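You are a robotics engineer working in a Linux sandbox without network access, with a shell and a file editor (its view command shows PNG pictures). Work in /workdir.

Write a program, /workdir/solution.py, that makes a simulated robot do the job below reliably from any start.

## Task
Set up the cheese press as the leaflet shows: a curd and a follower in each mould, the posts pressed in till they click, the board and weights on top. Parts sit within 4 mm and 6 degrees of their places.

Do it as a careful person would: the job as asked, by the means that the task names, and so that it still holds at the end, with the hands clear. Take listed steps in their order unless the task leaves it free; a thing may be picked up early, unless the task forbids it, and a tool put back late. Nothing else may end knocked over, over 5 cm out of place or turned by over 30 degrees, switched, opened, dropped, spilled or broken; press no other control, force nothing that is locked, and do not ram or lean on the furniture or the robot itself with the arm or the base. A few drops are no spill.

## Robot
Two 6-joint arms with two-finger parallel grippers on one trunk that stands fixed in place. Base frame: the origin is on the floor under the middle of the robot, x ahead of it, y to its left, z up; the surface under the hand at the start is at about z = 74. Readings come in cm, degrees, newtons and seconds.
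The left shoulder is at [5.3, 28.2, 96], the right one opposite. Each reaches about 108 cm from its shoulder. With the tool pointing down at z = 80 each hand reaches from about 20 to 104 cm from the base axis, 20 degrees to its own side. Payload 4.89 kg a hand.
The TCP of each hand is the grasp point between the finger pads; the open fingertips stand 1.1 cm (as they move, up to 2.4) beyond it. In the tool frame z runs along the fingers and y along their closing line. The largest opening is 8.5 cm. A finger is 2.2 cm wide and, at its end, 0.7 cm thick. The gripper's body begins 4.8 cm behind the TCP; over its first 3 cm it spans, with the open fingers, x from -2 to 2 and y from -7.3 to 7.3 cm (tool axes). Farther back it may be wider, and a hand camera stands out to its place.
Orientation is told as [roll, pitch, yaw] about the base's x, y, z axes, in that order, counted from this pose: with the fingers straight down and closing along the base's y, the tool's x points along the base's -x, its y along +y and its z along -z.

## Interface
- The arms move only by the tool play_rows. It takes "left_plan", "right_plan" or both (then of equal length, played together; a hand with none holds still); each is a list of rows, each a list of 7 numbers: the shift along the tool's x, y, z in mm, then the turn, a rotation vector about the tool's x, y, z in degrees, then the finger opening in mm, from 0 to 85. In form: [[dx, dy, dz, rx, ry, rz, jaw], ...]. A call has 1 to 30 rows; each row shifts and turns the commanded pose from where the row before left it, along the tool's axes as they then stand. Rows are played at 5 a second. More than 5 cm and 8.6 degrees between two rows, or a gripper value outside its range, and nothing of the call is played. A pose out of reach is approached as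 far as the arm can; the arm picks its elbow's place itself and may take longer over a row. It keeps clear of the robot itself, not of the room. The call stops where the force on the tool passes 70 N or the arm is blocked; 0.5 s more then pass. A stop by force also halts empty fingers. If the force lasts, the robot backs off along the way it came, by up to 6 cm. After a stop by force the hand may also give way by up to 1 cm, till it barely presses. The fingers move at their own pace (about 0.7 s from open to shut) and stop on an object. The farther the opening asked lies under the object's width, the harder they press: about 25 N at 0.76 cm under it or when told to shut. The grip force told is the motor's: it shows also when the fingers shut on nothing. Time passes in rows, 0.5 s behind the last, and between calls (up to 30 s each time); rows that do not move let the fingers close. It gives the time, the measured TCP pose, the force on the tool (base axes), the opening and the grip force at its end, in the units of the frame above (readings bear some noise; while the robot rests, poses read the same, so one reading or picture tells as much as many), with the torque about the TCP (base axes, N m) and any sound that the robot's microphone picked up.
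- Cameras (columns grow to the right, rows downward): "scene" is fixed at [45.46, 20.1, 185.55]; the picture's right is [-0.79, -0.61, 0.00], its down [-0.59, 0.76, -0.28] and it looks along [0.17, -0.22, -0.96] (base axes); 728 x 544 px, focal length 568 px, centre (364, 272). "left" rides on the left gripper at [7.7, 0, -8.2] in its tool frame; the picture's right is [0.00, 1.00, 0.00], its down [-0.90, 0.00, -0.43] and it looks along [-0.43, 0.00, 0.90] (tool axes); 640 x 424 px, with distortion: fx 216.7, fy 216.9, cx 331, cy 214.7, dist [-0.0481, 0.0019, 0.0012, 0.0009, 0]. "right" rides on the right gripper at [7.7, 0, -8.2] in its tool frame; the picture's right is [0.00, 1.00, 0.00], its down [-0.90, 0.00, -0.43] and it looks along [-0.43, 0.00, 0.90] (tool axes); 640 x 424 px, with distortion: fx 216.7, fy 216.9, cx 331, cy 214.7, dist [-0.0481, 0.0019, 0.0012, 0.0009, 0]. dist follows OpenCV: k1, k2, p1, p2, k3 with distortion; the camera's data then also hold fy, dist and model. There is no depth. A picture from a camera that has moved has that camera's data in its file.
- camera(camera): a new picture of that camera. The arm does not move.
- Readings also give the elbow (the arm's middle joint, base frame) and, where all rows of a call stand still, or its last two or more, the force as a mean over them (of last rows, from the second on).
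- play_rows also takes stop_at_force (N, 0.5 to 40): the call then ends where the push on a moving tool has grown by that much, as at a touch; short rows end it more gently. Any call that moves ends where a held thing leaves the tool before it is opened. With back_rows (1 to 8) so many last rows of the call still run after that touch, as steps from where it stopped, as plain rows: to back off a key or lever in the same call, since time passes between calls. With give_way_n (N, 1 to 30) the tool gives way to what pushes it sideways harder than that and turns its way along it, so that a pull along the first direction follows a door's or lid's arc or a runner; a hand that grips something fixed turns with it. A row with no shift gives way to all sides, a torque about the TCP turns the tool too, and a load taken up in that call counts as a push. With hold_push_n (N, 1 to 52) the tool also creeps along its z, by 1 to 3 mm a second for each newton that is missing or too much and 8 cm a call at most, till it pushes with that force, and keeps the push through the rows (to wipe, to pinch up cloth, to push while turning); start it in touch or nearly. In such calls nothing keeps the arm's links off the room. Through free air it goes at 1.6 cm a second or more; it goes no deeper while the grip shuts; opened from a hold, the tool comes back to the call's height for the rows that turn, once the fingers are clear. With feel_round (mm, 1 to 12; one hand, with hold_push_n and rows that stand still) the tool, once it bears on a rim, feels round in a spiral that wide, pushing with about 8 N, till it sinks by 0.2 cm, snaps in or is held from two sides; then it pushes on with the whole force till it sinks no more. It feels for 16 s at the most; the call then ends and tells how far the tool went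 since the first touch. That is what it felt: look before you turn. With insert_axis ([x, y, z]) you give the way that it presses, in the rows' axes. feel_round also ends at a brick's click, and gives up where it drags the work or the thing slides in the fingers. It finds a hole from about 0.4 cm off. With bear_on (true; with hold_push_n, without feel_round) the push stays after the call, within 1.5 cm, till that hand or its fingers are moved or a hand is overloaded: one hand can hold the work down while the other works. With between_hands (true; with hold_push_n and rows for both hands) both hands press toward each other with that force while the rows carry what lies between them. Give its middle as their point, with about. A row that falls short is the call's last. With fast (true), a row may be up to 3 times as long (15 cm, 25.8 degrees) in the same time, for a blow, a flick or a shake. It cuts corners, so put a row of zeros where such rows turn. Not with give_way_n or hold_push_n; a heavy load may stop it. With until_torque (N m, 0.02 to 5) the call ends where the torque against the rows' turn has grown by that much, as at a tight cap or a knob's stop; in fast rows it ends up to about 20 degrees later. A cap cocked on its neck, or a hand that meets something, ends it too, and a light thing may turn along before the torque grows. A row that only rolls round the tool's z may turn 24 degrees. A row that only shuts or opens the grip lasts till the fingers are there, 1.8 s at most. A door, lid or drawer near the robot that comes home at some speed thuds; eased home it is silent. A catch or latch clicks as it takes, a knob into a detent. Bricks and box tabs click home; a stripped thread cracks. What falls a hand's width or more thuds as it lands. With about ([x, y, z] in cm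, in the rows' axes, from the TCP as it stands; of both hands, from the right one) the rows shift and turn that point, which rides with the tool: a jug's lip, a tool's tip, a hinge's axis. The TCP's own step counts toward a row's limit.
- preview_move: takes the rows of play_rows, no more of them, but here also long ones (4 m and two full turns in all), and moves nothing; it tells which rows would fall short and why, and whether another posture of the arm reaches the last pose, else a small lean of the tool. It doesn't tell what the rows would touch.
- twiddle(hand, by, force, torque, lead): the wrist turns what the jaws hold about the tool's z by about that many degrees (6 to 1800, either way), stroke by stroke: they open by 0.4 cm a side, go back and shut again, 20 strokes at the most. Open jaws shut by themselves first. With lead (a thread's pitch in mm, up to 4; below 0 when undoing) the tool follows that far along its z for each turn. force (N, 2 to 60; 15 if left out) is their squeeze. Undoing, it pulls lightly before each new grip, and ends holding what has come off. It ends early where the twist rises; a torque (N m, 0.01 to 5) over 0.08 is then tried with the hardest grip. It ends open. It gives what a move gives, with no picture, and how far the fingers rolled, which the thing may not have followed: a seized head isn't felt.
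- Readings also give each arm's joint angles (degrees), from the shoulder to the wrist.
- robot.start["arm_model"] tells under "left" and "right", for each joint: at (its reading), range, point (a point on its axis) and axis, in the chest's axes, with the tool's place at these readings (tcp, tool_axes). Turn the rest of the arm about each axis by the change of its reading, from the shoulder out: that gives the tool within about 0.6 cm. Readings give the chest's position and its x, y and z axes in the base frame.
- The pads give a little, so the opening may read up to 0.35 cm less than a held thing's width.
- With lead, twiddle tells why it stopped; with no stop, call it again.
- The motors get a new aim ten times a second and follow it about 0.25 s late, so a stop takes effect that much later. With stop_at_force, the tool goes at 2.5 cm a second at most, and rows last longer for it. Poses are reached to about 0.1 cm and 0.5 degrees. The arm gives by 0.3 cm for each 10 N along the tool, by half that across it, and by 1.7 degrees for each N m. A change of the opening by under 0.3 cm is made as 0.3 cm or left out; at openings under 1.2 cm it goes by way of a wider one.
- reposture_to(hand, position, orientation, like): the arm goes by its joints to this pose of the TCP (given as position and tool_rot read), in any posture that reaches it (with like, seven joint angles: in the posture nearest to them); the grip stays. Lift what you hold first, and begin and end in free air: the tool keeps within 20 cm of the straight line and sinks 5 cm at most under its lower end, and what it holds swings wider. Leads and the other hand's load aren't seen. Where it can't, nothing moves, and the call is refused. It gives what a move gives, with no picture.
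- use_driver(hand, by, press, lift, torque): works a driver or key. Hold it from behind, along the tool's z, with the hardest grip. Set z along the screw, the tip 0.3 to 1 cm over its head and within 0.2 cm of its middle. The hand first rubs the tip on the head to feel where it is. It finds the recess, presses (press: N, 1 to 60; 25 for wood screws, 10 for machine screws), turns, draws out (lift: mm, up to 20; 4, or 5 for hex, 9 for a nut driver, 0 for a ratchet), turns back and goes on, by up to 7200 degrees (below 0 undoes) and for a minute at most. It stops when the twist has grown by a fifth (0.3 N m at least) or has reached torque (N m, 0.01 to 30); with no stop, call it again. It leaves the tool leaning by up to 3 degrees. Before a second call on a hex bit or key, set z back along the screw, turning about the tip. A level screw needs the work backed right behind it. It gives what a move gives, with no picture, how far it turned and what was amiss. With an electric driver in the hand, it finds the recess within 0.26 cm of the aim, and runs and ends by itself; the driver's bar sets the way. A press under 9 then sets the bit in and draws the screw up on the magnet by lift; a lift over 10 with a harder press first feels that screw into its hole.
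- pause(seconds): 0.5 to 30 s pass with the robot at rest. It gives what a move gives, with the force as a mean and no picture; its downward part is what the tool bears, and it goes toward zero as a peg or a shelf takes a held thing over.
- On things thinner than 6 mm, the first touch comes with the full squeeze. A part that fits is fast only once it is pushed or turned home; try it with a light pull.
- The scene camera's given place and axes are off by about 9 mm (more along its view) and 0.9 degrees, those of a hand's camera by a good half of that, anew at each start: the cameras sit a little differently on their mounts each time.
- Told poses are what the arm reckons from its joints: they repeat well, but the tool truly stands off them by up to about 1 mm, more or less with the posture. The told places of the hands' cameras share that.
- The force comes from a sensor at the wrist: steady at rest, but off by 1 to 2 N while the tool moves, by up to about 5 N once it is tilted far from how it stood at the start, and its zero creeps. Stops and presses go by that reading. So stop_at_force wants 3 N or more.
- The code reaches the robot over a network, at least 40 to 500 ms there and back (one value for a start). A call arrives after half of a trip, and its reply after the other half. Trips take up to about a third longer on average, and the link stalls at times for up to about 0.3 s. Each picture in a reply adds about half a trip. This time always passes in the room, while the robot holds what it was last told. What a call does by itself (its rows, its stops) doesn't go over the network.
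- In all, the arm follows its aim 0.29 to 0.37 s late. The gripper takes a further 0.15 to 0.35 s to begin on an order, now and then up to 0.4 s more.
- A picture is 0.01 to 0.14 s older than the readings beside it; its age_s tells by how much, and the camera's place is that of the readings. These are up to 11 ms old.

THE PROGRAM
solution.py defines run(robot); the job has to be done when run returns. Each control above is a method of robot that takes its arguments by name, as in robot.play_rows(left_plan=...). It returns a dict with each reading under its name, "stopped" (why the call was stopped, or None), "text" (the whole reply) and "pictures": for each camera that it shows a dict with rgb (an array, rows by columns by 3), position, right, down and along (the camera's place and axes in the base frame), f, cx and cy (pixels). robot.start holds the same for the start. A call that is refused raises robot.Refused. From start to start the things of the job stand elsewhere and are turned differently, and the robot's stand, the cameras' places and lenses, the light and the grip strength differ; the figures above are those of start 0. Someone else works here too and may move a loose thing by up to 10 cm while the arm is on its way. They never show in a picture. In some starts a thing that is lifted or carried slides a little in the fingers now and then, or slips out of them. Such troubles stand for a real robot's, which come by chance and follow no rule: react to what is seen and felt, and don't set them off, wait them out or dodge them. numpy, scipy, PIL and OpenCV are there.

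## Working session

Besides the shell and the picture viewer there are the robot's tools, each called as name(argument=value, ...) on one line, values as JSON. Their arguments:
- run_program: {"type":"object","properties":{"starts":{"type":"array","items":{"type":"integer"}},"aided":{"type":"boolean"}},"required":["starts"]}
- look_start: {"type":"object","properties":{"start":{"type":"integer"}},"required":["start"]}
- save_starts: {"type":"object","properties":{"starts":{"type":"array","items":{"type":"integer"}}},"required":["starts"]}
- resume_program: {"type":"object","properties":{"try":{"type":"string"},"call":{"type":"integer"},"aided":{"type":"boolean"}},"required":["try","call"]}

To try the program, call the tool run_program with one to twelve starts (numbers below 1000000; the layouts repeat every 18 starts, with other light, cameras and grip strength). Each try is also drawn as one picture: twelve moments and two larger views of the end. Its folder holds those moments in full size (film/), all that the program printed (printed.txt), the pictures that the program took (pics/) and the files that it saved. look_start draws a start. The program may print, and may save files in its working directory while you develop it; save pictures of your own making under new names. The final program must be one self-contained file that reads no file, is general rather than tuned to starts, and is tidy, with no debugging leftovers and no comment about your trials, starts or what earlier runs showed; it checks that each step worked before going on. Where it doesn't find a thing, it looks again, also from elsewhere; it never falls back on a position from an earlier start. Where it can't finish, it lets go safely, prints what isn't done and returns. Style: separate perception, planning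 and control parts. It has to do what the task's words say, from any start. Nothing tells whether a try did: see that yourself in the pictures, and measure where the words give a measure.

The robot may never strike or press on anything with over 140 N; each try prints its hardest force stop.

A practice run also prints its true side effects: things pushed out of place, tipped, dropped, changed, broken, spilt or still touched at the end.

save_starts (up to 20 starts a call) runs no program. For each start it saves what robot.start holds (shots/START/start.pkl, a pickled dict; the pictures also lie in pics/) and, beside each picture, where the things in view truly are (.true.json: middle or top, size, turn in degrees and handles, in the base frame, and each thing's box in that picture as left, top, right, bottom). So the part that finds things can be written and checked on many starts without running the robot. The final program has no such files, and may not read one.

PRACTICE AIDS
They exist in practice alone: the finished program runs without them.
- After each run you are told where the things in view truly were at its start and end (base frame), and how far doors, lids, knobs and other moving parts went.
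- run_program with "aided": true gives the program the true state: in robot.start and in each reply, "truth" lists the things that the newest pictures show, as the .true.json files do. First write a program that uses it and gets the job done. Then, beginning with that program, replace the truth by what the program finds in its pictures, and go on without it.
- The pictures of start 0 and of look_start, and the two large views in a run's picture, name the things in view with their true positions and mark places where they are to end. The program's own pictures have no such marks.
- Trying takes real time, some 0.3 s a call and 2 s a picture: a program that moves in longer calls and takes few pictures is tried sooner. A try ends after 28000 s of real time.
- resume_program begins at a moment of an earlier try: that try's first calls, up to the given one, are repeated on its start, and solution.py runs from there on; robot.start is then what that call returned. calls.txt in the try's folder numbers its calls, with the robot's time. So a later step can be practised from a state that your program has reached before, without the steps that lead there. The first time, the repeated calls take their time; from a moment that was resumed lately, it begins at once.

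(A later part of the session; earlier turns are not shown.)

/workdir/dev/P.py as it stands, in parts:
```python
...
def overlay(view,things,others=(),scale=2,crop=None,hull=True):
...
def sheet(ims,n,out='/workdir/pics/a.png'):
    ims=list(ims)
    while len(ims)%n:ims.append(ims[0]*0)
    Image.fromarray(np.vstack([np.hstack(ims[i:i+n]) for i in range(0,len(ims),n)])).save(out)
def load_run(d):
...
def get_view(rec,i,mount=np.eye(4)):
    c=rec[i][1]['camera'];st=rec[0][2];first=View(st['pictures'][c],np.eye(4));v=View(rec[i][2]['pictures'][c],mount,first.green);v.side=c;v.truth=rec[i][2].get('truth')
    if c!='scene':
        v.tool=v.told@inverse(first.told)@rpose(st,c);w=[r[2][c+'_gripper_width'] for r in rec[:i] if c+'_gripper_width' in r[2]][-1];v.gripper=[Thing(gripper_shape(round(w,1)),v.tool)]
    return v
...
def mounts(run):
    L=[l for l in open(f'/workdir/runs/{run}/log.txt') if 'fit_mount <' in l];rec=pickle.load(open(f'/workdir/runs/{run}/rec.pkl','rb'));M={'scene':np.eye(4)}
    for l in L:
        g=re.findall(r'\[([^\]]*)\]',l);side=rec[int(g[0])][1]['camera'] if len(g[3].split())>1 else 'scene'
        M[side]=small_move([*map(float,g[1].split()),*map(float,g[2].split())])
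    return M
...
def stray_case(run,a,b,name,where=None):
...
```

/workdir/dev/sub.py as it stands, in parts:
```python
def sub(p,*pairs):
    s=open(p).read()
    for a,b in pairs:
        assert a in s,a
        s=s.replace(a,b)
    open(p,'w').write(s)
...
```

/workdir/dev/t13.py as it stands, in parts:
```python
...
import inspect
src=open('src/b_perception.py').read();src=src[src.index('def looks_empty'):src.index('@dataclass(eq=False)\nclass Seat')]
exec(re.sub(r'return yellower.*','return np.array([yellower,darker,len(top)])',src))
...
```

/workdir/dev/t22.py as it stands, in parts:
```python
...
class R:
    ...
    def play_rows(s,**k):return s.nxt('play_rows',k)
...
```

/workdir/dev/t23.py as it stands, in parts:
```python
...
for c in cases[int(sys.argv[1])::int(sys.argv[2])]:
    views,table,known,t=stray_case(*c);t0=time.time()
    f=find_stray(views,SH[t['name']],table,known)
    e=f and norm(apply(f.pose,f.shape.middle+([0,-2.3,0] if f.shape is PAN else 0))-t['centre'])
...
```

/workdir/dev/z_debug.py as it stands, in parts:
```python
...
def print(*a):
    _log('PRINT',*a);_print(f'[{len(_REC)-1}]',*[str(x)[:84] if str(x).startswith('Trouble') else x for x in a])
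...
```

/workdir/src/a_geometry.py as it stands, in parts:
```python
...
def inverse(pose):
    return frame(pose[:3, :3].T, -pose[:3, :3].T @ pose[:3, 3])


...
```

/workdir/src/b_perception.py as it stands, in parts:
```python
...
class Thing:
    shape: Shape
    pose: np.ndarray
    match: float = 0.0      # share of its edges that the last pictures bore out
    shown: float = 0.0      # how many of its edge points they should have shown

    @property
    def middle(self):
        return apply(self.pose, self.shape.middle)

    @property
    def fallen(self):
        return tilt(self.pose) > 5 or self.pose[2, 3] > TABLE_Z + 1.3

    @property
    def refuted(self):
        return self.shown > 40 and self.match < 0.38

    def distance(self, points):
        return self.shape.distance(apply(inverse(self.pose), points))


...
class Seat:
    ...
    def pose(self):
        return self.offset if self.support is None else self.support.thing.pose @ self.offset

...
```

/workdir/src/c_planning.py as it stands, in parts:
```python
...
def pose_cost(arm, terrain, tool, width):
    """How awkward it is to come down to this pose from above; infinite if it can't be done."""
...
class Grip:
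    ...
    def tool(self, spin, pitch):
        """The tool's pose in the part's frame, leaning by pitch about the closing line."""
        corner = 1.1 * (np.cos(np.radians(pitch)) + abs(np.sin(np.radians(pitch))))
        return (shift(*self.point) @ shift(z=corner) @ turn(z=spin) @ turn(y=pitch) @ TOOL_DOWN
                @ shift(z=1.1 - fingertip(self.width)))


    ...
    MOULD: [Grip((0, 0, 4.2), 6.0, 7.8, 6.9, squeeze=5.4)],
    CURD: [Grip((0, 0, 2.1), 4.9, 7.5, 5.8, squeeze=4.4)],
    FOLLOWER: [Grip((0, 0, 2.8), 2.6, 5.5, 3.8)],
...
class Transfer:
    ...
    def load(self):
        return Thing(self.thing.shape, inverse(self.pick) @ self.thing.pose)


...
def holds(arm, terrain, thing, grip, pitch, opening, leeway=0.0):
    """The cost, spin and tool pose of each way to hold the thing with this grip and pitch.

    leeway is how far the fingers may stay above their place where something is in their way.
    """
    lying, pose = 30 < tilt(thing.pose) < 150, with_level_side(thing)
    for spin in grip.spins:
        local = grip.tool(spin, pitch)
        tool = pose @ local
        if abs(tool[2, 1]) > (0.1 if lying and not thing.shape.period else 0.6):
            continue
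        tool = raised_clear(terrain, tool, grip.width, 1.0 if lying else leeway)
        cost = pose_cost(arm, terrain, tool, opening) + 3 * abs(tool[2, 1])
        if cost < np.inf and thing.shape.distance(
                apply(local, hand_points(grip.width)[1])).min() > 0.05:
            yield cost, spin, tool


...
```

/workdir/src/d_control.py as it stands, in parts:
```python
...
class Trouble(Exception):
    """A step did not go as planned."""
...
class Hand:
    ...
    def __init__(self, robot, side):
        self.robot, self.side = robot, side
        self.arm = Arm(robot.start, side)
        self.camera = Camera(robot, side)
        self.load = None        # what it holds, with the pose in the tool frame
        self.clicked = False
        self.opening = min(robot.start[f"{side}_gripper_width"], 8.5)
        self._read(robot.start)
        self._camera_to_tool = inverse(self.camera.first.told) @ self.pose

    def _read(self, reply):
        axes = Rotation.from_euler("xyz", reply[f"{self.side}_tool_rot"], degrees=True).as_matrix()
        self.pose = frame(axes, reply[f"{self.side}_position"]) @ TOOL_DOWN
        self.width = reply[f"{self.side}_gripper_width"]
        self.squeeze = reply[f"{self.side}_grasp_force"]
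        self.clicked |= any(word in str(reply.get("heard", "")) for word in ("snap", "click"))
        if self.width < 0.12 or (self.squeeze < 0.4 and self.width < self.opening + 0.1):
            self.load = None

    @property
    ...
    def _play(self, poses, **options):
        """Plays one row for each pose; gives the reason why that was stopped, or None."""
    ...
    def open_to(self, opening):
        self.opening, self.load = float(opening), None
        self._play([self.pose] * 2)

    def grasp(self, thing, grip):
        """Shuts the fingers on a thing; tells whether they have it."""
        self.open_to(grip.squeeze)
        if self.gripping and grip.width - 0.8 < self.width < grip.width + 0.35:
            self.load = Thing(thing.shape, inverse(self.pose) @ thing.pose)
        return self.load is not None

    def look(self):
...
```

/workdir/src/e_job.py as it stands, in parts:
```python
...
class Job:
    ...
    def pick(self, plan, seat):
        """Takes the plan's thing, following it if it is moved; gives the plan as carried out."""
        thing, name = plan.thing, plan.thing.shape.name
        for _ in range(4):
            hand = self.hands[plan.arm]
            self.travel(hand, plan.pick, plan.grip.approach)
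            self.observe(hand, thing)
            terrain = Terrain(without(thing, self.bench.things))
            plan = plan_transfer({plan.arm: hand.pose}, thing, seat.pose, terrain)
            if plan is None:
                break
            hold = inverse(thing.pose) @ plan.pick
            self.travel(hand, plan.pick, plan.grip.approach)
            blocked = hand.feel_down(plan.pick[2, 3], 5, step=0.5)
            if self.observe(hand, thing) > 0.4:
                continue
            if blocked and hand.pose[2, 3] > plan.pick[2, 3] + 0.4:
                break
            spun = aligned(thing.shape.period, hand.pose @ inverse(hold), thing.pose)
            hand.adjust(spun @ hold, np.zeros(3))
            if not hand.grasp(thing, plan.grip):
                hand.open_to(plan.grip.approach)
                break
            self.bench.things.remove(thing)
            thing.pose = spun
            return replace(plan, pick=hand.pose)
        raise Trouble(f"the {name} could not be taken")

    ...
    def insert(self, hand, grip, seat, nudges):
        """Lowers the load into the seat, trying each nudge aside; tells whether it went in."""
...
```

```bash
cd /workdir && (./lq 013_start8 83 92 best_of; ./lq 013_start8 110 160 best_of | grep "stray\|study\|PRINT\|choose"; echo; ./lq 013_start8 231 242 best_of; ./lq 013_start8 268 272 best_of; echo; ./lq 013_start8 583 598 best_of;  ./lq 013_start8 668 676 best_of) | cut -c1-150 | grep -v "pick/travel"
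```

```text
[83] find_stray < add_stray None
[83] choose right cost 0.1 lean 0 0 yaw 1 9 grip 6.0
[87] observe mould m1.00 at [69.93 -38. 77.3] t0.0 ERR [0.03 -0.1 0.] tilt 0
[87] pick right cost 0.1 lean 0 0 yaw 4 9 grip 6.0
[89] r fill/pick/feel_down 12 [69.99,-37.97,81.29] [0.5,-0.2,3.9] F [0.3,-0.1,0.9] w 7.8 0.4 STOP
[90] observe mould m1.00 at [69.92 -38.03 77.3] t0.0 ERR [0.02 -0.13 0.] tilt 0
[90] PRINT Trouble: the mould could not be taken.
[91] r rise/move_to 6 [69.94,-37.98,86.25] [0.4,-0.2,3.9] F [-1.1,-0.3,0.0] w 7.8 0.1 
[111] find_stray < add_stray None
[111] choose right cost 0.1 lean 0 0 yaw -8 10 grip 6.0
[131] PRINT Trouble: no mould is to be seen.
[152] right_way_round < find_stray mould m0.95 at [72.12 -30.93 77.01] t90.3 ERR [0.02 -0.03 0.01] tilt 90
[152] find_stray < add_stray mould m0.95 at [72.12 -30.93 77.01] t90.3 ERR [0.02 -0.03 0.01] tilt 90
[159] right_way_round < study mould m0.97 at [72.14 -30.94 77.05] t90.2 ERR [0.04 -0.04 0.05] tilt 90
[159] choose right cost 2.7 lean 45 45 yaw -83 39 grip 6.0

[231] looks_empty < add_stray True
[231] looks_empty < add_stray None
[231] looks_empty < add_stray None
[231] looks_empty < add_stray None
[231] looks_empty < add_stray True
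[231] looks_empty < add_stray True
[231] looks_empty < add_stray True
[231] looks_empty < add_stray None
[231] looks_empty < add_stray None
[231] find_stray < add_stray curd m1.00 at [69.23 -33.28 76.] t0.0
[231] choose right cost 0.1 lean 0 0 yaw 3 4 grip 4.9
[235] observe curd m1.00 at [69.28 -33.3 76.] t0.0
[235] pick right cost 0.1 lean 0 0 yaw 2 4 grip 4.9
[237] r fill/pick/feel_down 12 [69.27,-33.3,78.16] [0.0,-0.3,1.7] F [0.1,0.0,0.9] w 7.52 0.0 
[238] observe curd m1.00 at [69.28 -33.31 76.] t0.0
[239] r adjust/move_to 2 [69.27,-33.31,78.18] [0.0,-0.4,1.7] F [0.3,0.1,0.7] w 7.52 0.0 
[240] r pick/grasp/open_to 2 [69.29,-33.3,78.23] [0.4,-0.2,1.7] F [0.0,-0.5,-0.4] w 4.48 0.4 STOP stopped in row 2 (right hand): the held thing left t
[241] r fill/pick/open_to 2 [69.29,-33.3,78.23] [0.4,-0.2,1.7] F [-0.2,-0.7,0.1] w 7.56 0.0 
[241] PRINT Trouble: the curd could not be taken.
[242] r rise/move_to 6 [69.22,-33.32,83.22] [0.4,-0.2,1.7] F [-0.7,1.1,-1.2] w 7.56 0.0 
[268] r fill/pick/feel_down 13 [69.78,-33.38,77.59] [-0.3,3.1,-0.1] F [0.3,0.0,-0.3] w 7.52 0.2 
[269] observe curd m0.65 at [69.58 -33.39 75.38] t3.1 ERR [0.28 -0.09 -0.62] tilt 180
[270] r adjust/move_to 2 [69.71,-33.41,77.6] [-0.3,3.1,-0.1] F [-0.3,0.0,-0.2] w 7.52 0.1 
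[271] r pick/grasp/open_to 2 [69.71,-33.41,77.63] [-0.3,3.1,-0.1] F [0.2,0.5,0.0] w 4.32 0.6 
[272] r fill/pick/open_to 2 [69.71,-33.41,77.62] [-0.3,3.1,-0.1] F [-0.3,0.0,-0.6] w 7.52 0.0 
[272] PRINT Trouble: the curd could not be taken.

[584] find_stray < add_stray weight m0.97 at [51.85 -9.04 75.35] t0.0 ERR [-0.05 -0.04 0.05] tilt 0
[584] choose right cost 0.2 lean 0 0 yaw 32 24 grip 5.5
[584] choose left cost 0.3 lean 0 0 yaw 12 24 grip 5.5
[584] choose right cost 0.2 lean 0 0 yaw 11 24 grip 5.5
[588] observe weight m0.96 at [51.86 -9.09 75.35] t0.0 ERR [-0.04 -0.09 0.05] tilt 0
[588] pick right cost 0.2 lean 0 0 yaw 9 24 grip 5.5
[590] r fill/pick/feel_down 15 [51.92,-9.03,76.68] [0.2,0.1,9.0] F [0.6,0.8,-0.7] w 7.52 0.1 
[591] observe weight m0.85 at [51.87 -9.09 75.35] t0.0 ERR [-0.03 -0.09 0.05] tilt 0
[592] r adjust/move_to 2 [51.9,-9.06,76.62] [0.2,0.1,9.0] F [1.0,0.8,-0.6] w 7.52 0.1 
[593] r pick/grasp/open_to 2 [51.89,-9.05,76.62] [0.3,0.1,8.6] F [0.4,1.5,-0.5] w 5.45 37.0 
[594] r rise/move_to 7 [51.88,-9.06,78.56] [0.3,0.1,8.6] F [0.6,0.3,-5.5] w 5.45 36.5 
[595] r put/travel 16 [52.31,-9.04,85.37] [0.3,0.0,9.3] F [-0.1,1.0,-1.5] w 3.72 1.7 STOP stopped in row 6 (right hand): the held thing left the tool;
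[596] r rise/move_to 7 [52.32,-9.03,87.32] [0.3,0.1,9.3] F [0.5,1.1,-1.5] w 0.0 29.3 
[597] r put/travel 4 [51.91,-9.01,83.94] [0.3,0.1,8.8] F [0.4,1.7,0.3] w 0.0 30.0 
[597] PRINT Trouble: the weight has slipped out of the fingers.
[598] r rise/move_to 6 [51.91,-8.98,88.95] [0.3,0.1,8.8] F [-0.3,0.8,-0.5] w 0.0 30.2 
[668] l fill/pick/feel_down 15 [61.89,46.49,76.56] [-0.2,0.1,25.0] F [1.6,-1.4,-1.6] w 7.52 0.0 
[669] observe weight m0.88 at [61.84 46.47 75.35] t0.0 ERR [0.04 0.07 0.05] tilt 0
[670] l adjust/move_to 2 [61.8,46.45,76.6] [-0.2,0.1,25.0] F [1.4,-1.7,-1.7] w 7.52 0.0 
[671] l pick/grasp/open_to 2 [61.8,46.46,76.6] [-0.3,0.1,25.2] F [2.6,-1.5,-1.5] w 5.48 36.4 
[672] l rise/move_to 7 [61.79,46.47,78.63] [-0.3,0.1,25.2] F [1.6,-1.6,-6.4] w 5.48 36.6 
[673] l put/travel 24 [67.15,18.84,93.48] [0.0,-0.2,51.0] F [2.3,-1.2,-2.3] w 0.12 2.0 STOP stopped in row 16 (left hand): the held thing left the too
[674] l rise/move_to 7 [67.15,18.84,95.45] [-0.1,-0.2,51.0] F [1.5,-1.7,-1.3] w 0.0 20.7 
[675] l put/travel 10 [61.77,46.47,83.97] [-0.4,0.2,25.3] F [1.5,-1.4,-1.3] w 0.0 20.0 
[675] PRINT Trouble: the weight has slipped out of the fingers.
[676] l rise/move_to 6 [61.79,46.49,88.94] [-0.4,0.2,25.3] F [1.7,-1.6,-1.5] w 0.0 20.3 
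```

```bash
cd /workdir && for r in runs/01[1-3]*; do echo -n "$r: "; grep "grasp/open_to" $r/log.txt | grep " w 4\.[0-9]" | sed 's/.* w \([0-9.]* [0-9.]*\).*/\1;/' | tr '\n' ' '; echo; done; ./lq 013_start8 203 211 | cut -c1-120;  python - <<'P'
exec(open('dev/P.py').read())
run='013_start8';rec=load_run(run);M=mounts(run);ims=[]
for i in (204,235,238,266,269,297):
    while rec[i][0]!='camera':i+=1
    v=get_view(rec,i,M[rec[i][1]['camera']]);print(i,[(t['centre'],t['size'],t['tilt']) for t in v.truth if 'curd' in t['name']])
    ims.append(overlay(v,[],scale=3,crop=[330,250,90],hull=False))
sheet(ims,3)
P
```

```text
runs/011_start1: 4.47 2.0; 4.53 0.9; 4.47 1.7; 
runs/011_start14: 4.49 2.2; 4.49 2.2; 4.49 1.7; 
runs/012_start1: 4.47 1.2; 4.47 2.2; 
runs/012_start2: 4.53 2.5; 4.49 2.2; 4.53 2.3; 4.49 2.0; 
runs/012_start3: 4.49 2.2; 4.39 3.0; 
runs/012_start4: 4.48 2.4; 4.72 9.0; 4.48 2.4; 
runs/013_start10: 4.43 2.3; 4.43 1.8; 
runs/013_start11: 4.52 1.9; 4.49 2.7; 
runs/013_start12: 4.48 2.2; 4.48 2.7; 
runs/013_start5: 4.44 2.8; 4.47 2.9; 
runs/013_start7: 4.48 2.3; 4.52 2.3; 4.52 1.9; 
runs/013_start8: 4.48 2.8; 4.32 3.8; 4.48 0.4; 4.32 0.6; 4.28 1.8; 
[203] r fill/pick/feel_down 12 [64.15,-54.91,78.17] [0.3,0.0,17.8] F [0.0,0.0,0.5] w 7.56 0.2 
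[204] observe curd m0.99 at [64.14 -54.92 76.] t0.0 ERR [0.04 -0.02 0.] tilt 0
[205] r adjust/move_to 2 [64.15,-54.93,78.29] [0.3,0.0,17.8] F [0.2,-0.7,-0.6] w 7.56 0.0 
[206] r pick/grasp/open_to 2 [64.15,-54.92,78.34] [0.4,0.0,17.8] F [-0.5,-0.2,1.2] w 4.32 3.8 
[207] r rise/move_to 7 [64.13,-54.91,80.23] [0.4,0.0,17.8] F [-0.7,0.2,-1.1] w 4.32 4.3 
[210] r put/travel 3 [66.68,-21.19,90.11] [0.1,0.2,18.8] F [0.1,-0.6,-0.5] w 4.4 0.0 STOP TEST DROP row 14/23
[210] PRINT Trouble: a move was TEST DROP row 14/23.
[211] r rise/move_to 6 [66.65,-21.19,95.08] [0.1,0.2,18.8] F [0.1,-0.6,-0.5] w 4.4 0.1 
204 [([70.4, -2.9, 79.8], [4.9, 4.9, 4.0], 0), ([64.1, -54.9, 76.0], [4.9, 4.9, 4.0], 0)]
235 []
238 []
266 [([70.4, -2.9, 79.8], [4.9, 4.9, 4.0], 0), ([69.3, -33.3, 76.0], [4.9, 4.9, 4.0], 180)]
269 [([70.4, -2.9, 79.8], [4.9, 4.9, 4.0], 0), ([69.3, -33.3, 76.0], [4.9, 4.9, 4.0], 180)]
297 [([70.4, -2.9, 79.8], [4.9, 4.9, 4.0], 0), ([69.2, -33.4, 76.0], [4.9, 4.9, 4.0], 180)]
```

View /workdir/pics/a.png

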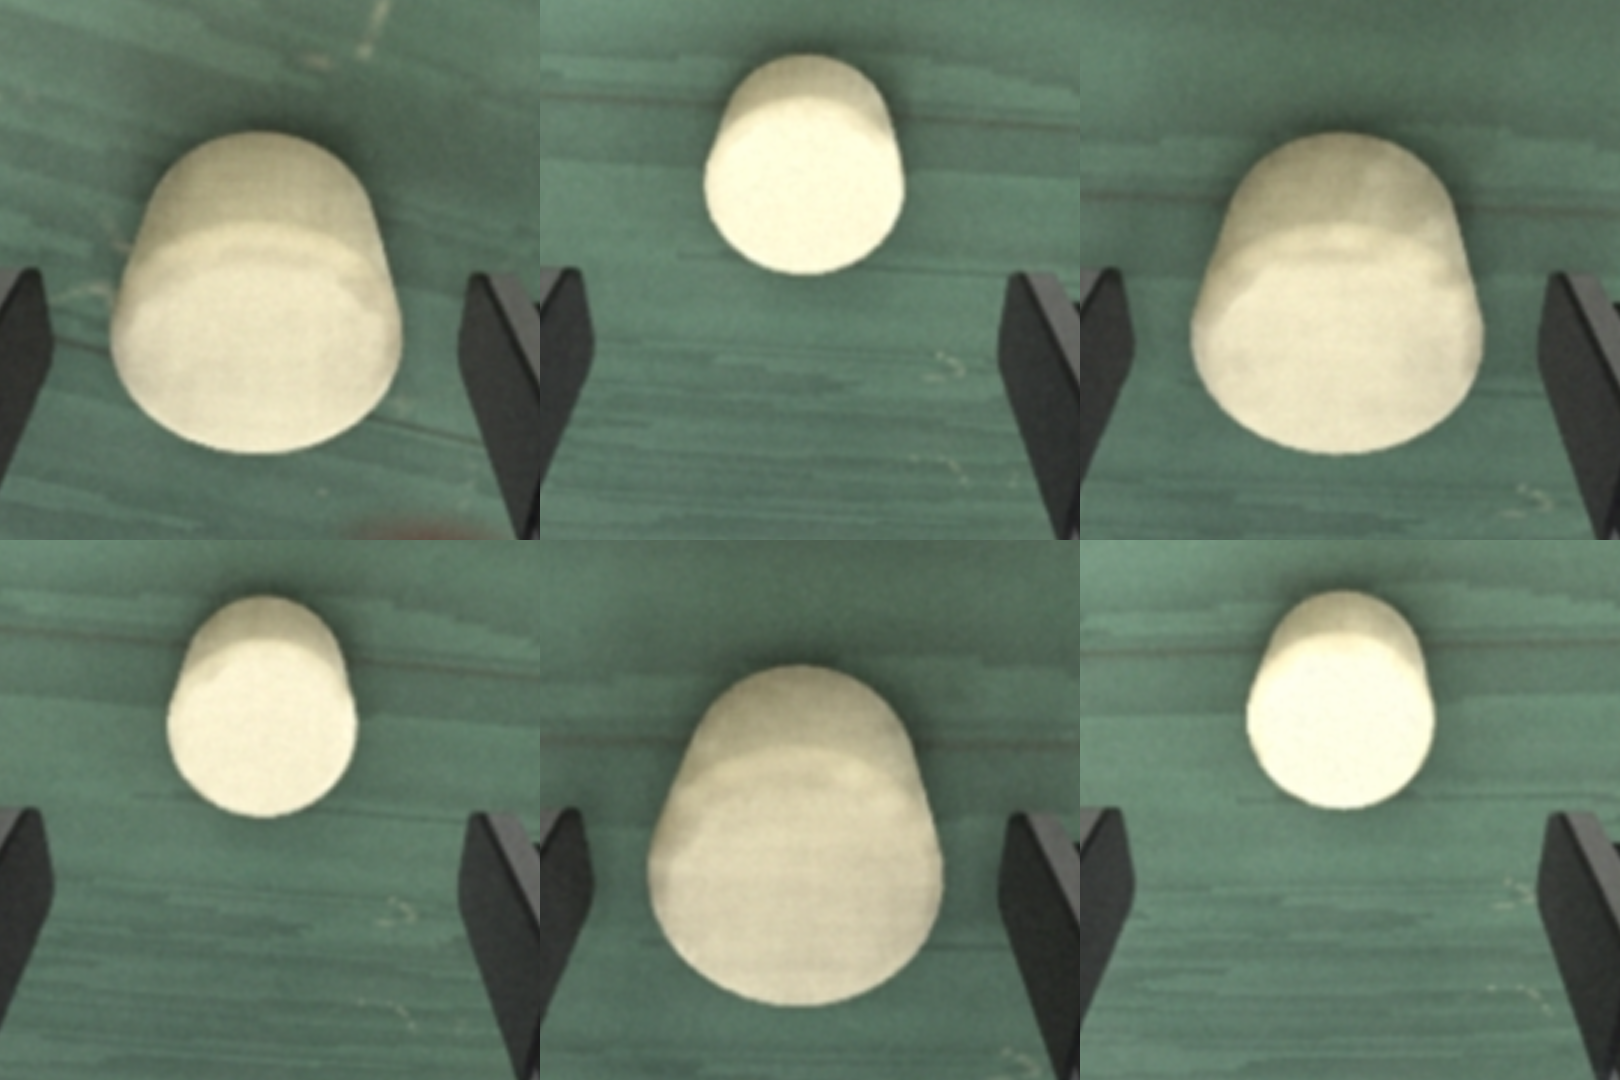

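```bash
cd /workdir && ./lq 012_start4 150 158 | cut -c1-130; cat > solution.py <<'P'
def run(robot):
    def go(*ws):
        r=robot.play_rows(right_plan=[[0]*6+[w] for w in ws])
        return f"{r['right_gripper_width']:.2f}/{r['right_grasp_force']:.1f}{'!' if r['stopped'] else ''}"
    for k in range(8):
        print('steps',go(75,75),go(54),go(51),go(48),go(45),go(45,45))
    for k in range(8):
        print('ramp',go(75,75),go(54,51,48,45,45),go(45,45))
    for k in range(6):
        print('ramp44',go(75,75),go(53,50,47,44,44),go(44,44))
    for k in range(10):
        print('direct',go(75,75),go(44,44),go(44,44))
P
```

```text
[150] r fill/pick/feel_down 12 [70.12,-24.43,78.19] [0.1,-0.1,14.4] F [0.0,0.3,0.7] w 7.56 0.0 
[151] observe curd m0.98 at [70.17 -24.42 76.] t0.0 ERR [0.07 -0.02 0.] tilt 0
[152] r adjust/move_to 2 [70.2,-24.33,78.23] [0.1,-0.1,14.4] F [0.1,0.0,0.4] w 7.56 0.1 
[153] r pick/grasp/open_to 2 [70.19,-24.33,78.28] [0.1,-0.1,14.4] F [-0.1,0.2,0.8] w 4.72 9.0 STOP stopped in row 2 (right hand): 
[154] r rise/move_to 7 [70.19,-24.34,80.03] [0.1,-0.1,14.4] F [-0.3,0.3,0.1] w 4.36 0.5 STOP stopped in row 5 (right hand): the he
[155] r rise/move_to 7 [70.19,-24.36,82.01] [0.1,-0.1,14.4] F [-0.6,0.4,-0.5] w 4.36 0.0 
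[158] r put/travel 3 [70.14,-24.32,83.87] [0.1,-0.1,14.4] F [-0.4,0.5,-0.4] w 4.36 0.0 STOP TEST DROP row 2/5
[158] PRINT Trouble: a move was TEST DROP row 2/5.
```

resume_program(try="013_start8", call=205, aided=true)

```text
start 8: the program ran to its end; ended at 669 s after 120 calls; force stops 0; side effects: cp curd1 is still touched; picture: runs/014_start8/film.png
truly, at the start (base frame, cm): cheese press base middle [68.8, -6.2, 75.8], turned 69.0 degrees; drip pan middle [86.1, -32.3, 75.0], turned -77.0 degrees; cheese mould middle [67.8, -26.3, 77.3], turned -65.0 degrees; curd round middle [49.3, -19.7, 76.8], turned 42.0 degrees; follower middle [59.2, -45.0, 76.9], turned 4.0 degrees; cheese mould middle [69.9, -37.9, 77.3], turned -124.0 degrees; curd round middle [64.1, -54.9, 76.0], turned -137.0 degrees; follower middle [51.3, -40.3, 76.9], turned -88.0 degrees; pressing board middle [60.9, 24.8, 76.4], turned -90.0 degrees; iron weight middle [49.3, 14.3, 75.3], turned -110.0 degrees; iron weight middle [61.8, 46.4, 75.3], turned 28.0 degrees; iron weight middle [52.0, -8.9, 75.3], turned 139.0 degrees; press post middle [80.0, 32.1, 83.1], turned -108.0 degrees; press post middle [78.4, 27.3, 83.1], turned -108.0 degrees; press post middle [76.9, 22.6, 83.1], turned -108.0 degrees; press post middle [75.3, 17.8, 83.1], turned -108.0 degrees
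truly, at the end (base frame, cm): cheese press base middle [68.8, -6.2, 75.8], turned 69.0 degrees; drip pan middle [71.1, -7.1, 78.0], turned 69.0 degrees; cheese mould middle [67.5, -9.9, 80.7], turned 4.0 degrees; curd round middle [70.4, -2.9, 79.8], turned 49.0 degrees; follower middle [59.2, -45.0, 76.9], turned 4.0 degrees; cheese mould middle [70.3, -2.7, 80.7], turned -104.0 degrees; curd round middle [64.0, -54.9, 76.0], turned -134.0 degrees; follower middle [51.3, -40.3, 76.9], turned -88.0 degrees; pressing board middle [60.9, 24.8, 76.4], turned -90.0 degrees; iron weight middle [49.3, 14.3, 75.3], turned -110.0 degrees; iron weight middle [61.8, 46.4, 75.3], turned 28.0 degrees; iron weight middle [52.0, -8.9, 75.3], turned 139.0 degrees; press post middle [80.0, 32.1, 83.1], turned -108.0 degrees; press post middle [78.4, 27.3, 83.1], turned -108.0 degrees; press post middle [76.9, 22.6, 83.1], turned -108.0 degrees; press post middle [75.3, 17.8, 83.1], turned -108.0 degrees
steps 7.56/0.0 5.45/0.1 5.16/0.0 4.88/0.3 4.56/0.1! 4.56/1.2
steps 7.56/0.1 5.36/0.0 5.08/0.2 4.76/0.0 4.52/1.6 4.52/1.2
steps 7.52/0.1 5.40/0.1 5.12/0.1 4.80/0.1 4.44/1.2 4.44/1.5
steps 7.56/0.0 5.45/0.1 5.16/0.0 4.84/0.1 4.48/2.4 4.48/1.6
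steps 7.56/0.1 5.45/0.0 5.16/0.1 4.84/0.1 4.44/1.7 4.44/1.5
steps 7.56/0.0 5.45/0.1 5.16/0.1 4.84/0.0 4.44/1.6 4.44/1.3
steps 7.52/0.1 5.45/0.0 5.12/0.1 4.84/0.0 4.44/2.2 4.44/2.1
steps 7.52/0.1 5.40/0.1 5.12/0.1 4.80/0.0 4.44/1.8 4.44/1.8
ramp 7.52/0.1 4.52/1.2 4.52/0.8
ramp 7.52/0.1 4.44/1.3 4.44/1.9
ramp 7.52/0.1 4.44/2.3 4.44/1.6
ramp 7.52/0.1 4.44/1.5 4.44/1.9
ramp 7.52/0.1 4.52/0.7 4.52/0.8
ramp 7.52/0.0 4.52/1.2 4.52/0.7
ramp 7.52/0.0 4.44/1.8 4.44/1.6
ramp 7.52/0.0 4.44/2.1 4.44/1.6
ramp44 7.52/0.0 4.52/0.9! 4.48/0.7
ramp44 7.48/0.0 4.48/0.8! 4.48/0.8
ramp44 7.56/0.0 4.36/1.8 4.40/1.7
ramp44 7.56/0.1 4.40/1.5 4.40/1.1
ramp44 7.52/0.0 4.44/0.9 4.44/1.7
ramp44 7.52/0.0 4.44/1.1 4.44/0.3
direct 7.52/0.0 4.36/1.6 4.36/1.5
direct 7.52/0.1 4.36/1.4 4.36/1.8
direct 7.56/0.1 4.36/1.4 4.36/1.5
direct 7.52/0.0 4.48/0.8! 4.48/0.9
direct 7.56/0.0 4.36/2.0 4.36/2.1
direct 7.56/0.1 4.36/1.6 4.36/2.3
direct 7.52/0.1 4.36/1.4 4.36/1.9
direct 7.52/0.1 4.32/1.8 4.32/1.9
direct 7.52/0.1 4.32/1.8 4.32/1.8
direct 7.52/0.0 4.48/0.4! 4.48/1.4
```

```bash
cd /workdir && cat > solution.py <<'P'
def run(robot):
    def go(*ws):
        r=robot.play_rows(right_plan=[[0]*6+[w] for w in ws])
        return f"{r['right_gripper_width']:.2f}/{r['right_grasp_force']:.1f}{'!' if r['stopped'] else ''}"
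    for w in (45,42,39,36,30,0):
        print(w,go(60,60),go(w,w),go(w,w),'| after',go(60,60),go(45,45),go(45,45))
    go(75,75);robot.play_rows(right_plan=[[0,0,-20,0,0,0,75]]*4)
P
```

```text
(no output)
```

resume_program(try="013_start8", call=205, aided=true)

```text
start 8: the program ran to its end; ended at 533 s after 38 calls; force stops 0; side effects: cp curd1 broken; picture: runs/015_start8/film.png
truly, at the start (base frame, cm): cheese press base middle [68.8, -6.2, 75.8], turned 69.0 degrees; drip pan middle [86.1, -32.3, 75.0], turned -77.0 degrees; cheese mould middle [67.8, -26.3, 77.3], turned -65.0 degrees; curd round middle [49.3, -19.7, 76.8], turned 42.0 degrees; follower middle [59.2, -45.0, 76.9], turned 4.0 degrees; cheese mould middle [69.9, -37.9, 77.3], turned -124.0 degrees; curd round middle [64.1, -54.9, 76.0], turned -137.0 degrees; follower middle [51.3, -40.3, 76.9], turned -88.0 degrees; pressing board middle [60.9, 24.8, 76.4], turned -90.0 degrees; iron weight middle [49.3, 14.3, 75.3], turned -110.0 degrees; iron weight middle [61.8, 46.4, 75.3], turned 28.0 degrees; iron weight middle [52.0, -8.9, 75.3], turned 139.0 degrees; press post middle [80.0, 32.1, 83.1], turned -108.0 degrees; press post middle [78.4, 27.3, 83.1], turned -108.0 degrees; press post middle [76.9, 22.6, 83.1], turned -108.0 degrees; press post middle [75.3, 17.8, 83.1], turned -108.0 degrees
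truly, at the end (base frame, cm): cheese press base middle [68.8, -6.2, 75.8], turned 69.0 degrees; drip pan middle [71.1, -7.1, 78.0], turned 69.0 degrees; cheese mould middle [67.5, -9.9, 80.7], turned 4.0 degrees; curd round middle [70.4, -2.9, 79.8], turned 49.0 degrees; follower middle [59.2, -45.0, 76.9], turned 4.0 degrees; cheese mould middle [70.3, -2.7, 80.7], turned -104.0 degrees; curd round middle [64.1, -54.9, 76.0], turned -135.0 degrees; follower middle [51.3, -40.3, 76.9], turned -88.0 degrees; pressing board middle [60.9, 24.8, 76.4], turned -90.0 degrees; iron weight middle [49.3, 14.3, 75.3], turned -110.0 degrees; iron weight middle [61.8, 46.4, 75.3], turned 28.0 degrees; iron weight middle [52.0, -8.9, 75.3], turned 139.0 degrees; press post middle [80.0, 32.1, 83.1], turned -108.0 degrees; press post middle [78.4, 27.3, 83.1], turned -108.0 degrees; press post middle [76.9, 22.6, 83.1], turned -108.0 degrees; press post middle [75.3, 17.8, 83.1], turned -108.0 degrees
45 6.04/0.0 4.44/3.6 4.44/3.0 | after 6.00/0.1 4.56/0.4! 4.60/0.4
42 5.96/0.2 4.28/2.7 4.28/2.6 | after 6.04/0.0 4.44/2.0 4.44/2.3
39 6.00/0.0 3.96/0.5! 3.96/1.9 | after 6.04/0.1 4.56/0.0 4.56/0.0
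36 6.04/0.1 3.88/0.0! 3.60/2.9 | after 6.04/0.1 4.56/0.0 4.56/0.1
30 6.04/0.0 3.20/11.3 3.20/11.0 | after 6.04/0.1 4.56/0.0 4.56/0.2
0 6.04/0.1 2.28/36.7 1.80/36.8 | after 6.00/0.1 4.52/0.1 4.52/0.0
```

```bash
cd /workdir && cat > solution.py <<'P'
def run(robot):
    def go(*ws):
        r=robot.play_rows(right_plan=[[0]*6+[w] for w in ws])
        return f"{r['right_gripper_width']:.2f}/{r['right_grasp_force']:.1f}{'!' if r['stopped'] else ''}"
    for k in range(7):
        go(75,75);print(go(44,44),go(44,44),go(41,41),go(41,41))
    for k in range(2):
        go(75,75);print(go(38,38),go(38,38))
    go(75,75);robot.play_rows(right_plan=[[0,0,0,0,0,7.5,75]]*12)
    for k in range(3):
        go(75,75);print('turned',go(44,44),go(44,44))
    go(75,75);robot.play_rows(right_plan=[[0,0,-20,0,0,0,75]]*4)
P
```

```text
(no output)
```

resume_program(try="013_start8", call=205, aided=true)

```text
start 8: the program ran to its end; ended at 556 s after 54 calls; force stops 0; side effects: cp curd1 broken; picture: runs/016_start8/film.png
truly, at the start (base frame, cm): cheese press base middle [68.8, -6.2, 75.8], turned 69.0 degrees; drip pan middle [86.1, -32.3, 75.0], turned -77.0 degrees; cheese mould middle [67.8, -26.3, 77.3], turned -65.0 degrees; curd round middle [49.3, -19.7, 76.8], turned 42.0 degrees; follower middle [59.2, -45.0, 76.9], turned 4.0 degrees; cheese mould middle [69.9, -37.9, 77.3], turned -124.0 degrees; curd round middle [64.1, -54.9, 76.0], turned -137.0 degrees; follower middle [51.3, -40.3, 76.9], turned -88.0 degrees; pressing board middle [60.9, 24.8, 76.4], turned -90.0 degrees; iron weight middle [49.3, 14.3, 75.3], turned -110.0 degrees; iron weight middle [61.8, 46.4, 75.3], turned 28.0 degrees; iron weight middle [52.0,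 -8.9, 75.3], turned 139.0 degrees; press post middle [80.0, 32.1, 83.1], turned -108.0 degrees; press post middle [78.4, 27.3, 83.1], turned -108.0 degrees; press post middle [76.9, 22.6, 83.1], turned -108.0 degrees; press post middle [75.3, 17.8, 83.1], turned -108.0 degrees
truly, at the end (base frame, cm): cheese press base middle [68.8, -6.2, 75.8], turned 69.0 degrees; drip pan middle [71.1, -7.1, 78.0], turned 69.0 degrees; cheese mould middle [67.5, -9.9, 80.7], turned 4.0 degrees; curd round middle [70.4, -2.9, 79.8], turned 49.0 degrees; follower middle [59.2, -45.0, 76.9], turned 4.0 degrees; cheese mould middle [70.3, -2.7, 80.7], turned -104.0 degrees; curd round middle [64.1, -54.8, 76.0], turned -135.0 degrees; follower middle [51.3, -40.3, 76.9], turned -88.0 degrees; pressing board middle [60.9, 24.8, 76.4], turned -90.0 degrees; iron weight middle [49.3, 14.3, 75.3], turned -110.0 degrees; iron weight middle [61.8, 46.4, 75.3], turned 28.0 degrees; iron weight middle [52.0, -8.9, 75.3], turned 139.0 degrees; press post middle [80.0, 32.1, 83.1], turned -108.0 degrees; press post middle [78.4, 27.3, 83.1], turned -108.0 degrees; press post middle [76.9, 22.6, 83.1], turned -108.0 degrees; press post middle [75.3, 17.8, 83.1], turned -108.0 degrees
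4.32/3.5 4.32/4.3 4.20/6.2 4.20/5.8
4.28/5.0 4.28/4.2 4.24/3.0! 4.16/0.7!
4.44/0.0 4.44/0.1 4.08/3.0 4.08/2.3
4.40/0.3 4.40/0.2 5.08/0.1! 4.08/1.7
4.48/0.1 4.48/0.0 4.12/1.4 4.12/1.7
4.40/0.1 4.40/0.0 4.00/3.2 4.00/2.6
4.40/0.2 4.40/0.6 4.00/2.4 4.00/3.0
3.92/4.0 3.92/3.9
3.72/6.3 3.72/6.7
turned 4.48/2.2 4.48/2.9
turned 4.28/4.1 4.28/4.1
turned 4.28/4.7 4.28/4.6
```

```bash
cd /workdir && python - <<'P'
import sys; sys.path.insert(0,'dev')
from sub import *
sub('src/b_perception.py',
('''    shown: float = 0.0      # how many of its edge points they should have shown
''','''    shown: float = 0.0      # how many of its edge points they should have shown
    misses: tuple = ()      # closing lines with which the fingers have failed to take it
'''))
sub('src/c_planning.py',
('squeeze=4.4','squeeze=4.5'),
('''        cost = pose_cost(arm, terrain, tool, opening) + 3 * abs(tool[2, 1])
''','''        cost = (pose_cost(arm, terrain, tool, opening) + 3 * abs(tool[2, 1])
                + 4 * sum(abs(miss @ tool[:3, 1]) > 0.6 for miss in thing.misses))
'''))
sub('src/d_control.py',
('''        if self.width < 0.12 or (self.squeeze < 0.4 and self.width < self.opening + 0.1):
            self.load = None
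''','''        slack = self.squeeze < 0.4 and self.width < self.opening + 0.1
        if slack or self.width < max(self._grasped_width - 0.8, 0.12):
            self.load = None
'''),
('''        self.opening = min(robot.start[f"{side}_gripper_width"], 8.5)
''','''        self.opening = self._grasped_width = min(robot.start[f"{side}_gripper_width"], 8.5)
'''),
('''        self._play([self.pose] * 2)

''','''        if self._play([self.pose] * 2):
            self._play([self.pose] * 3)

'''),
('''            self.load = Thing(thing.shape, inverse(self.pose) @ thing.pose)
''','''            self.load = Thing(thing.shape, inverse(self.pose) @ thing.pose)
            self._grasped_width = self.width
'''))
sub('src/e_job.py',
('''        raise Trouble(f"the {name} could not be taken")''','''        thing.misses += (hand.pose[:3, 1],)
        raise Trouble(f"the {name} could not be taken")'''))
sub('dev/t23.py',("    views,table,known,t=stray_case(*c);t0=time.time()\n","    try:views,table,known,t=stray_case(*c);t0=time.time()\n    except ValueError:continue\n"))
P
./build.sh; cat dev/t21.py; python dev/t17.py 013_start8 65 83 mould
```

```text
2055 solution.py
exec(open('dev/P.py').read())
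import resource
for c in sys.argv[1:]:
    run,a,b,name,*w=c.split(':');views,table,known,t=stray_case(run,int(a),int(b),name,list(map(float,w)) or None);sh=SH[t['name']];print(c,t['centre'],t['tilt'])
    t0=time.time();P=list(likely_places(views,sh,table,known));t1=time.time();G=sorted([cover(nearest_views(views,p),sh,p,table,known) for p in P],key=lambda g:-g[0].match);print('  ',len(P),round(t1-t0),round(time.time()-t1),resource.getrusage(0).ru_maxrss//1000)
    for g in G[:3]:
        print('    ',*[f'{x.middle} t{tilt(x.pose):.0f} s{x.match:.2f}' for x in g[:9:4]])
[65, 68, 70, 72, 74, 77, 79, 81, 83]
{'name': 'cheese mould', 'centre': [69.0, -30.5, 77.0], 'size': [6.0, 6.0, 6.6], 'yaw': 8.0, 'tilt': 90, 'foot_top_z': [73.1, 80.9]}
```

View /workdir/pics/a.png

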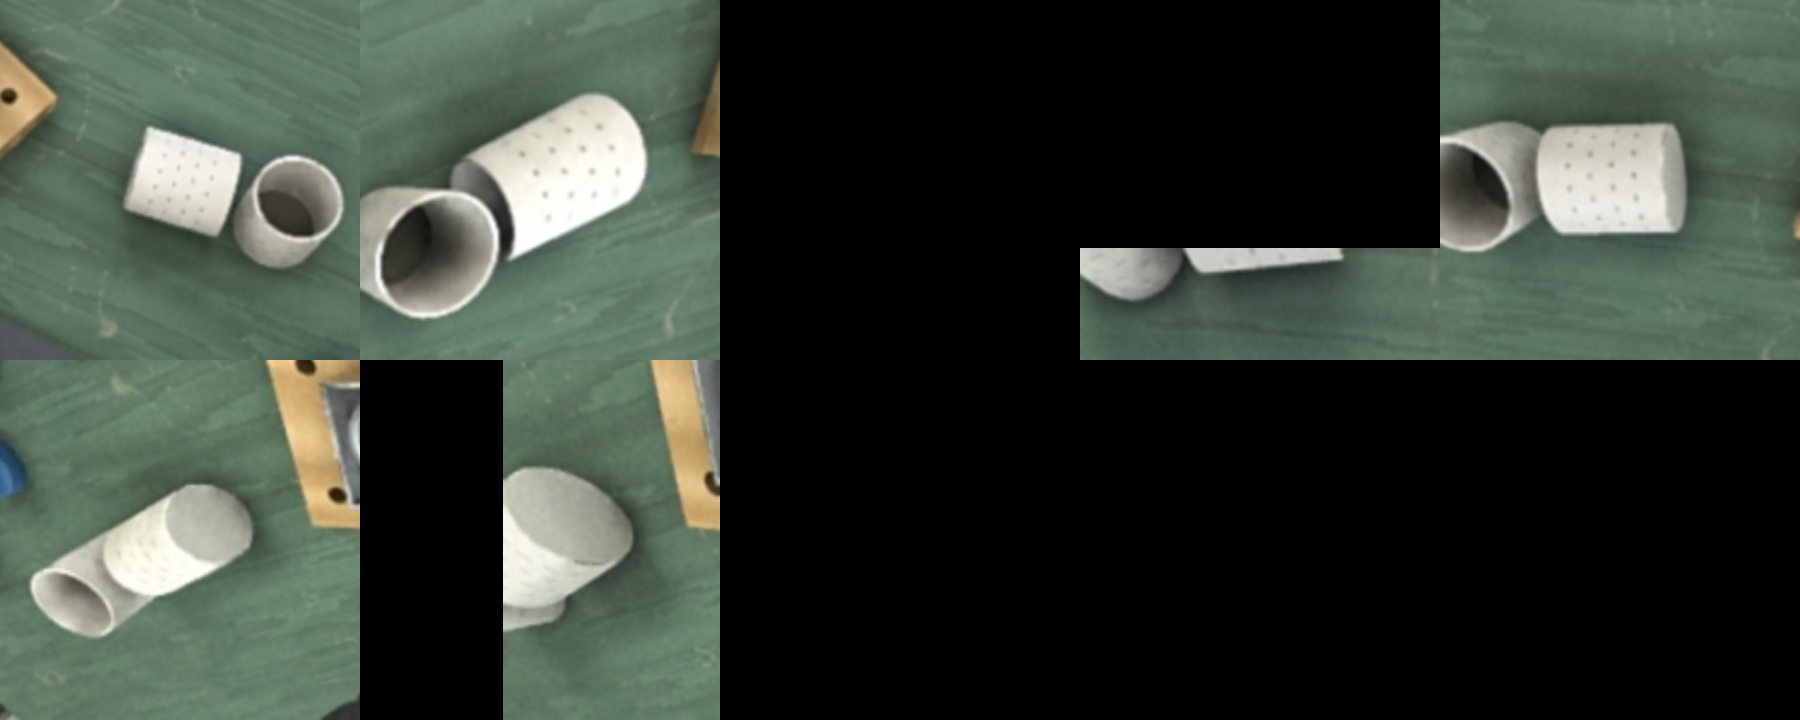

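```bash
cd /workdir && python - <<'P'
import pickle
rec=pickle.load(open('runs/013_start8/rec.pkl','rb'));t=0
for i,r in enumerate(rec[:160]):
    t=r[2].get('t',t)
    if i>60 and r[0]=='camera':
        m=[x['centre'][:2] for x in r[2].get('truth') or [] if 'mould' in x['name'] and x['tilt']>30]
        if m:print(i,round(t),m[0],end='; ')
P
echo; python dev/t21.py 013_start8:65:83:mould 012_start1:287:306:board 013_start11:353:372:board
```

```text
65 148 [69.0, -30.5]; 68 153 [69.0, -30.5]; 70 156 [69.0, -30.5]; 72 160 [69.0, -30.5]; 74 162 [69.0, -30.5]; 77 171 [69.0, -30.5]; 79 174 [69.0, -30.5]; 81 177 [69.0, -30.5]; 83 180 [69.0, -30.5]; 87 218 [69.0, -30.5]; 90 223 [69.1, -30.6]; 93 229 [71.7, -30.2]; 96 235 [71.7, -30.2]; 98 238 [71.7, -30.2]; 100 241 [71.7, -30.2]; 102 244 [71.7, -30.2]; 105 253 [71.7, -30.2]; 107 255 [71.7, -30.2]; 109 258 [71.7, -30.2]; 111 261 [71.7, -30.2]; 115 298 [71.7, -30.2]; 118 303 [72.1, -29.9]; 123 314 [72.1, -30.9]; 126 317 [72.1, -30.9]; 131 325 [72.1, -30.9]; 134 332 [72.1, -30.9]; 137 338 [72.1, -30.9]; 139 341 [72.1, -30.9]; 141 344 [72.1, -30.9]; 143 347 [72.1, -30.9]; 146 356 [72.1, -30.9]; 148 358 [72.1, -30.9]; 150 361 [72.1, -30.9]; 152 364 [72.1, -30.9]; 155 385 [72.1, -30.9]; 157 389 [72.1, -30.9]; 159 393 [72.1, -30.9]; 
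013_start8:65:83:mould [69.0, -30.5, 77.0] 90
   10 2 7 440
     [69.77 -4.75 79.81] t90 s0.98 [69.76 -4.59 79.6 ] t101 s0.96 [69.72 -3.74 80.22] t91 s0.96
     [69.63 -5.35 81.58] t103 s0.84 [69.92 -4.81 80.55] t82 s0.83 [70.29 -5.27 80.26] t93 s0.83
     [69.48 -5.01 80.25] t96 s0.78 [69.41 -5.19 80.11] t96 s0.78 [69.5  -4.61 80.43] t84 s0.77
012_start1:287:306:board [76.5, 12.0, 85.8] 67
   8 1 9 440
     [73.08 13.83 97.97] t86 s4.26 [79.32 14.57 98.23] t101 s3.16 [74.17  5.62 96.49] t86 s2.93
     [77.14 -1.67 98.26] t108 s2.61 [79.4  10.7  98.23] t98 s1.68 [72.45 17.79 98.08] t81 s1.41
     [74.53  3.47 97.75] t108 s2.57 [73.76  2.66 97.25] t90 s2.01 [75.26 15.36 97.93] t107 s1.81
013_start11:353:372:board [75.1, -10.6, 93.1] 16
   10 1 11 440
     [75.77  0.32 99.45] t63 s5.42 [79.78 -2.79 99.58] t111 s4.95 [69.64 -7.72 99.68] t124 s4.48
     [73.07 -4.31 99.41] t101 s5.25 [71.47 -2.46 99.96] t97 s4.49 [75.76 -5.84 99.58] t50 s4.08
     [73.05 -4.05 99.62] t96 s4.77 [72.85 -6.73 99.66] t105 s3.64 [73.8  -0.76 99.49] t119 s3.07
```

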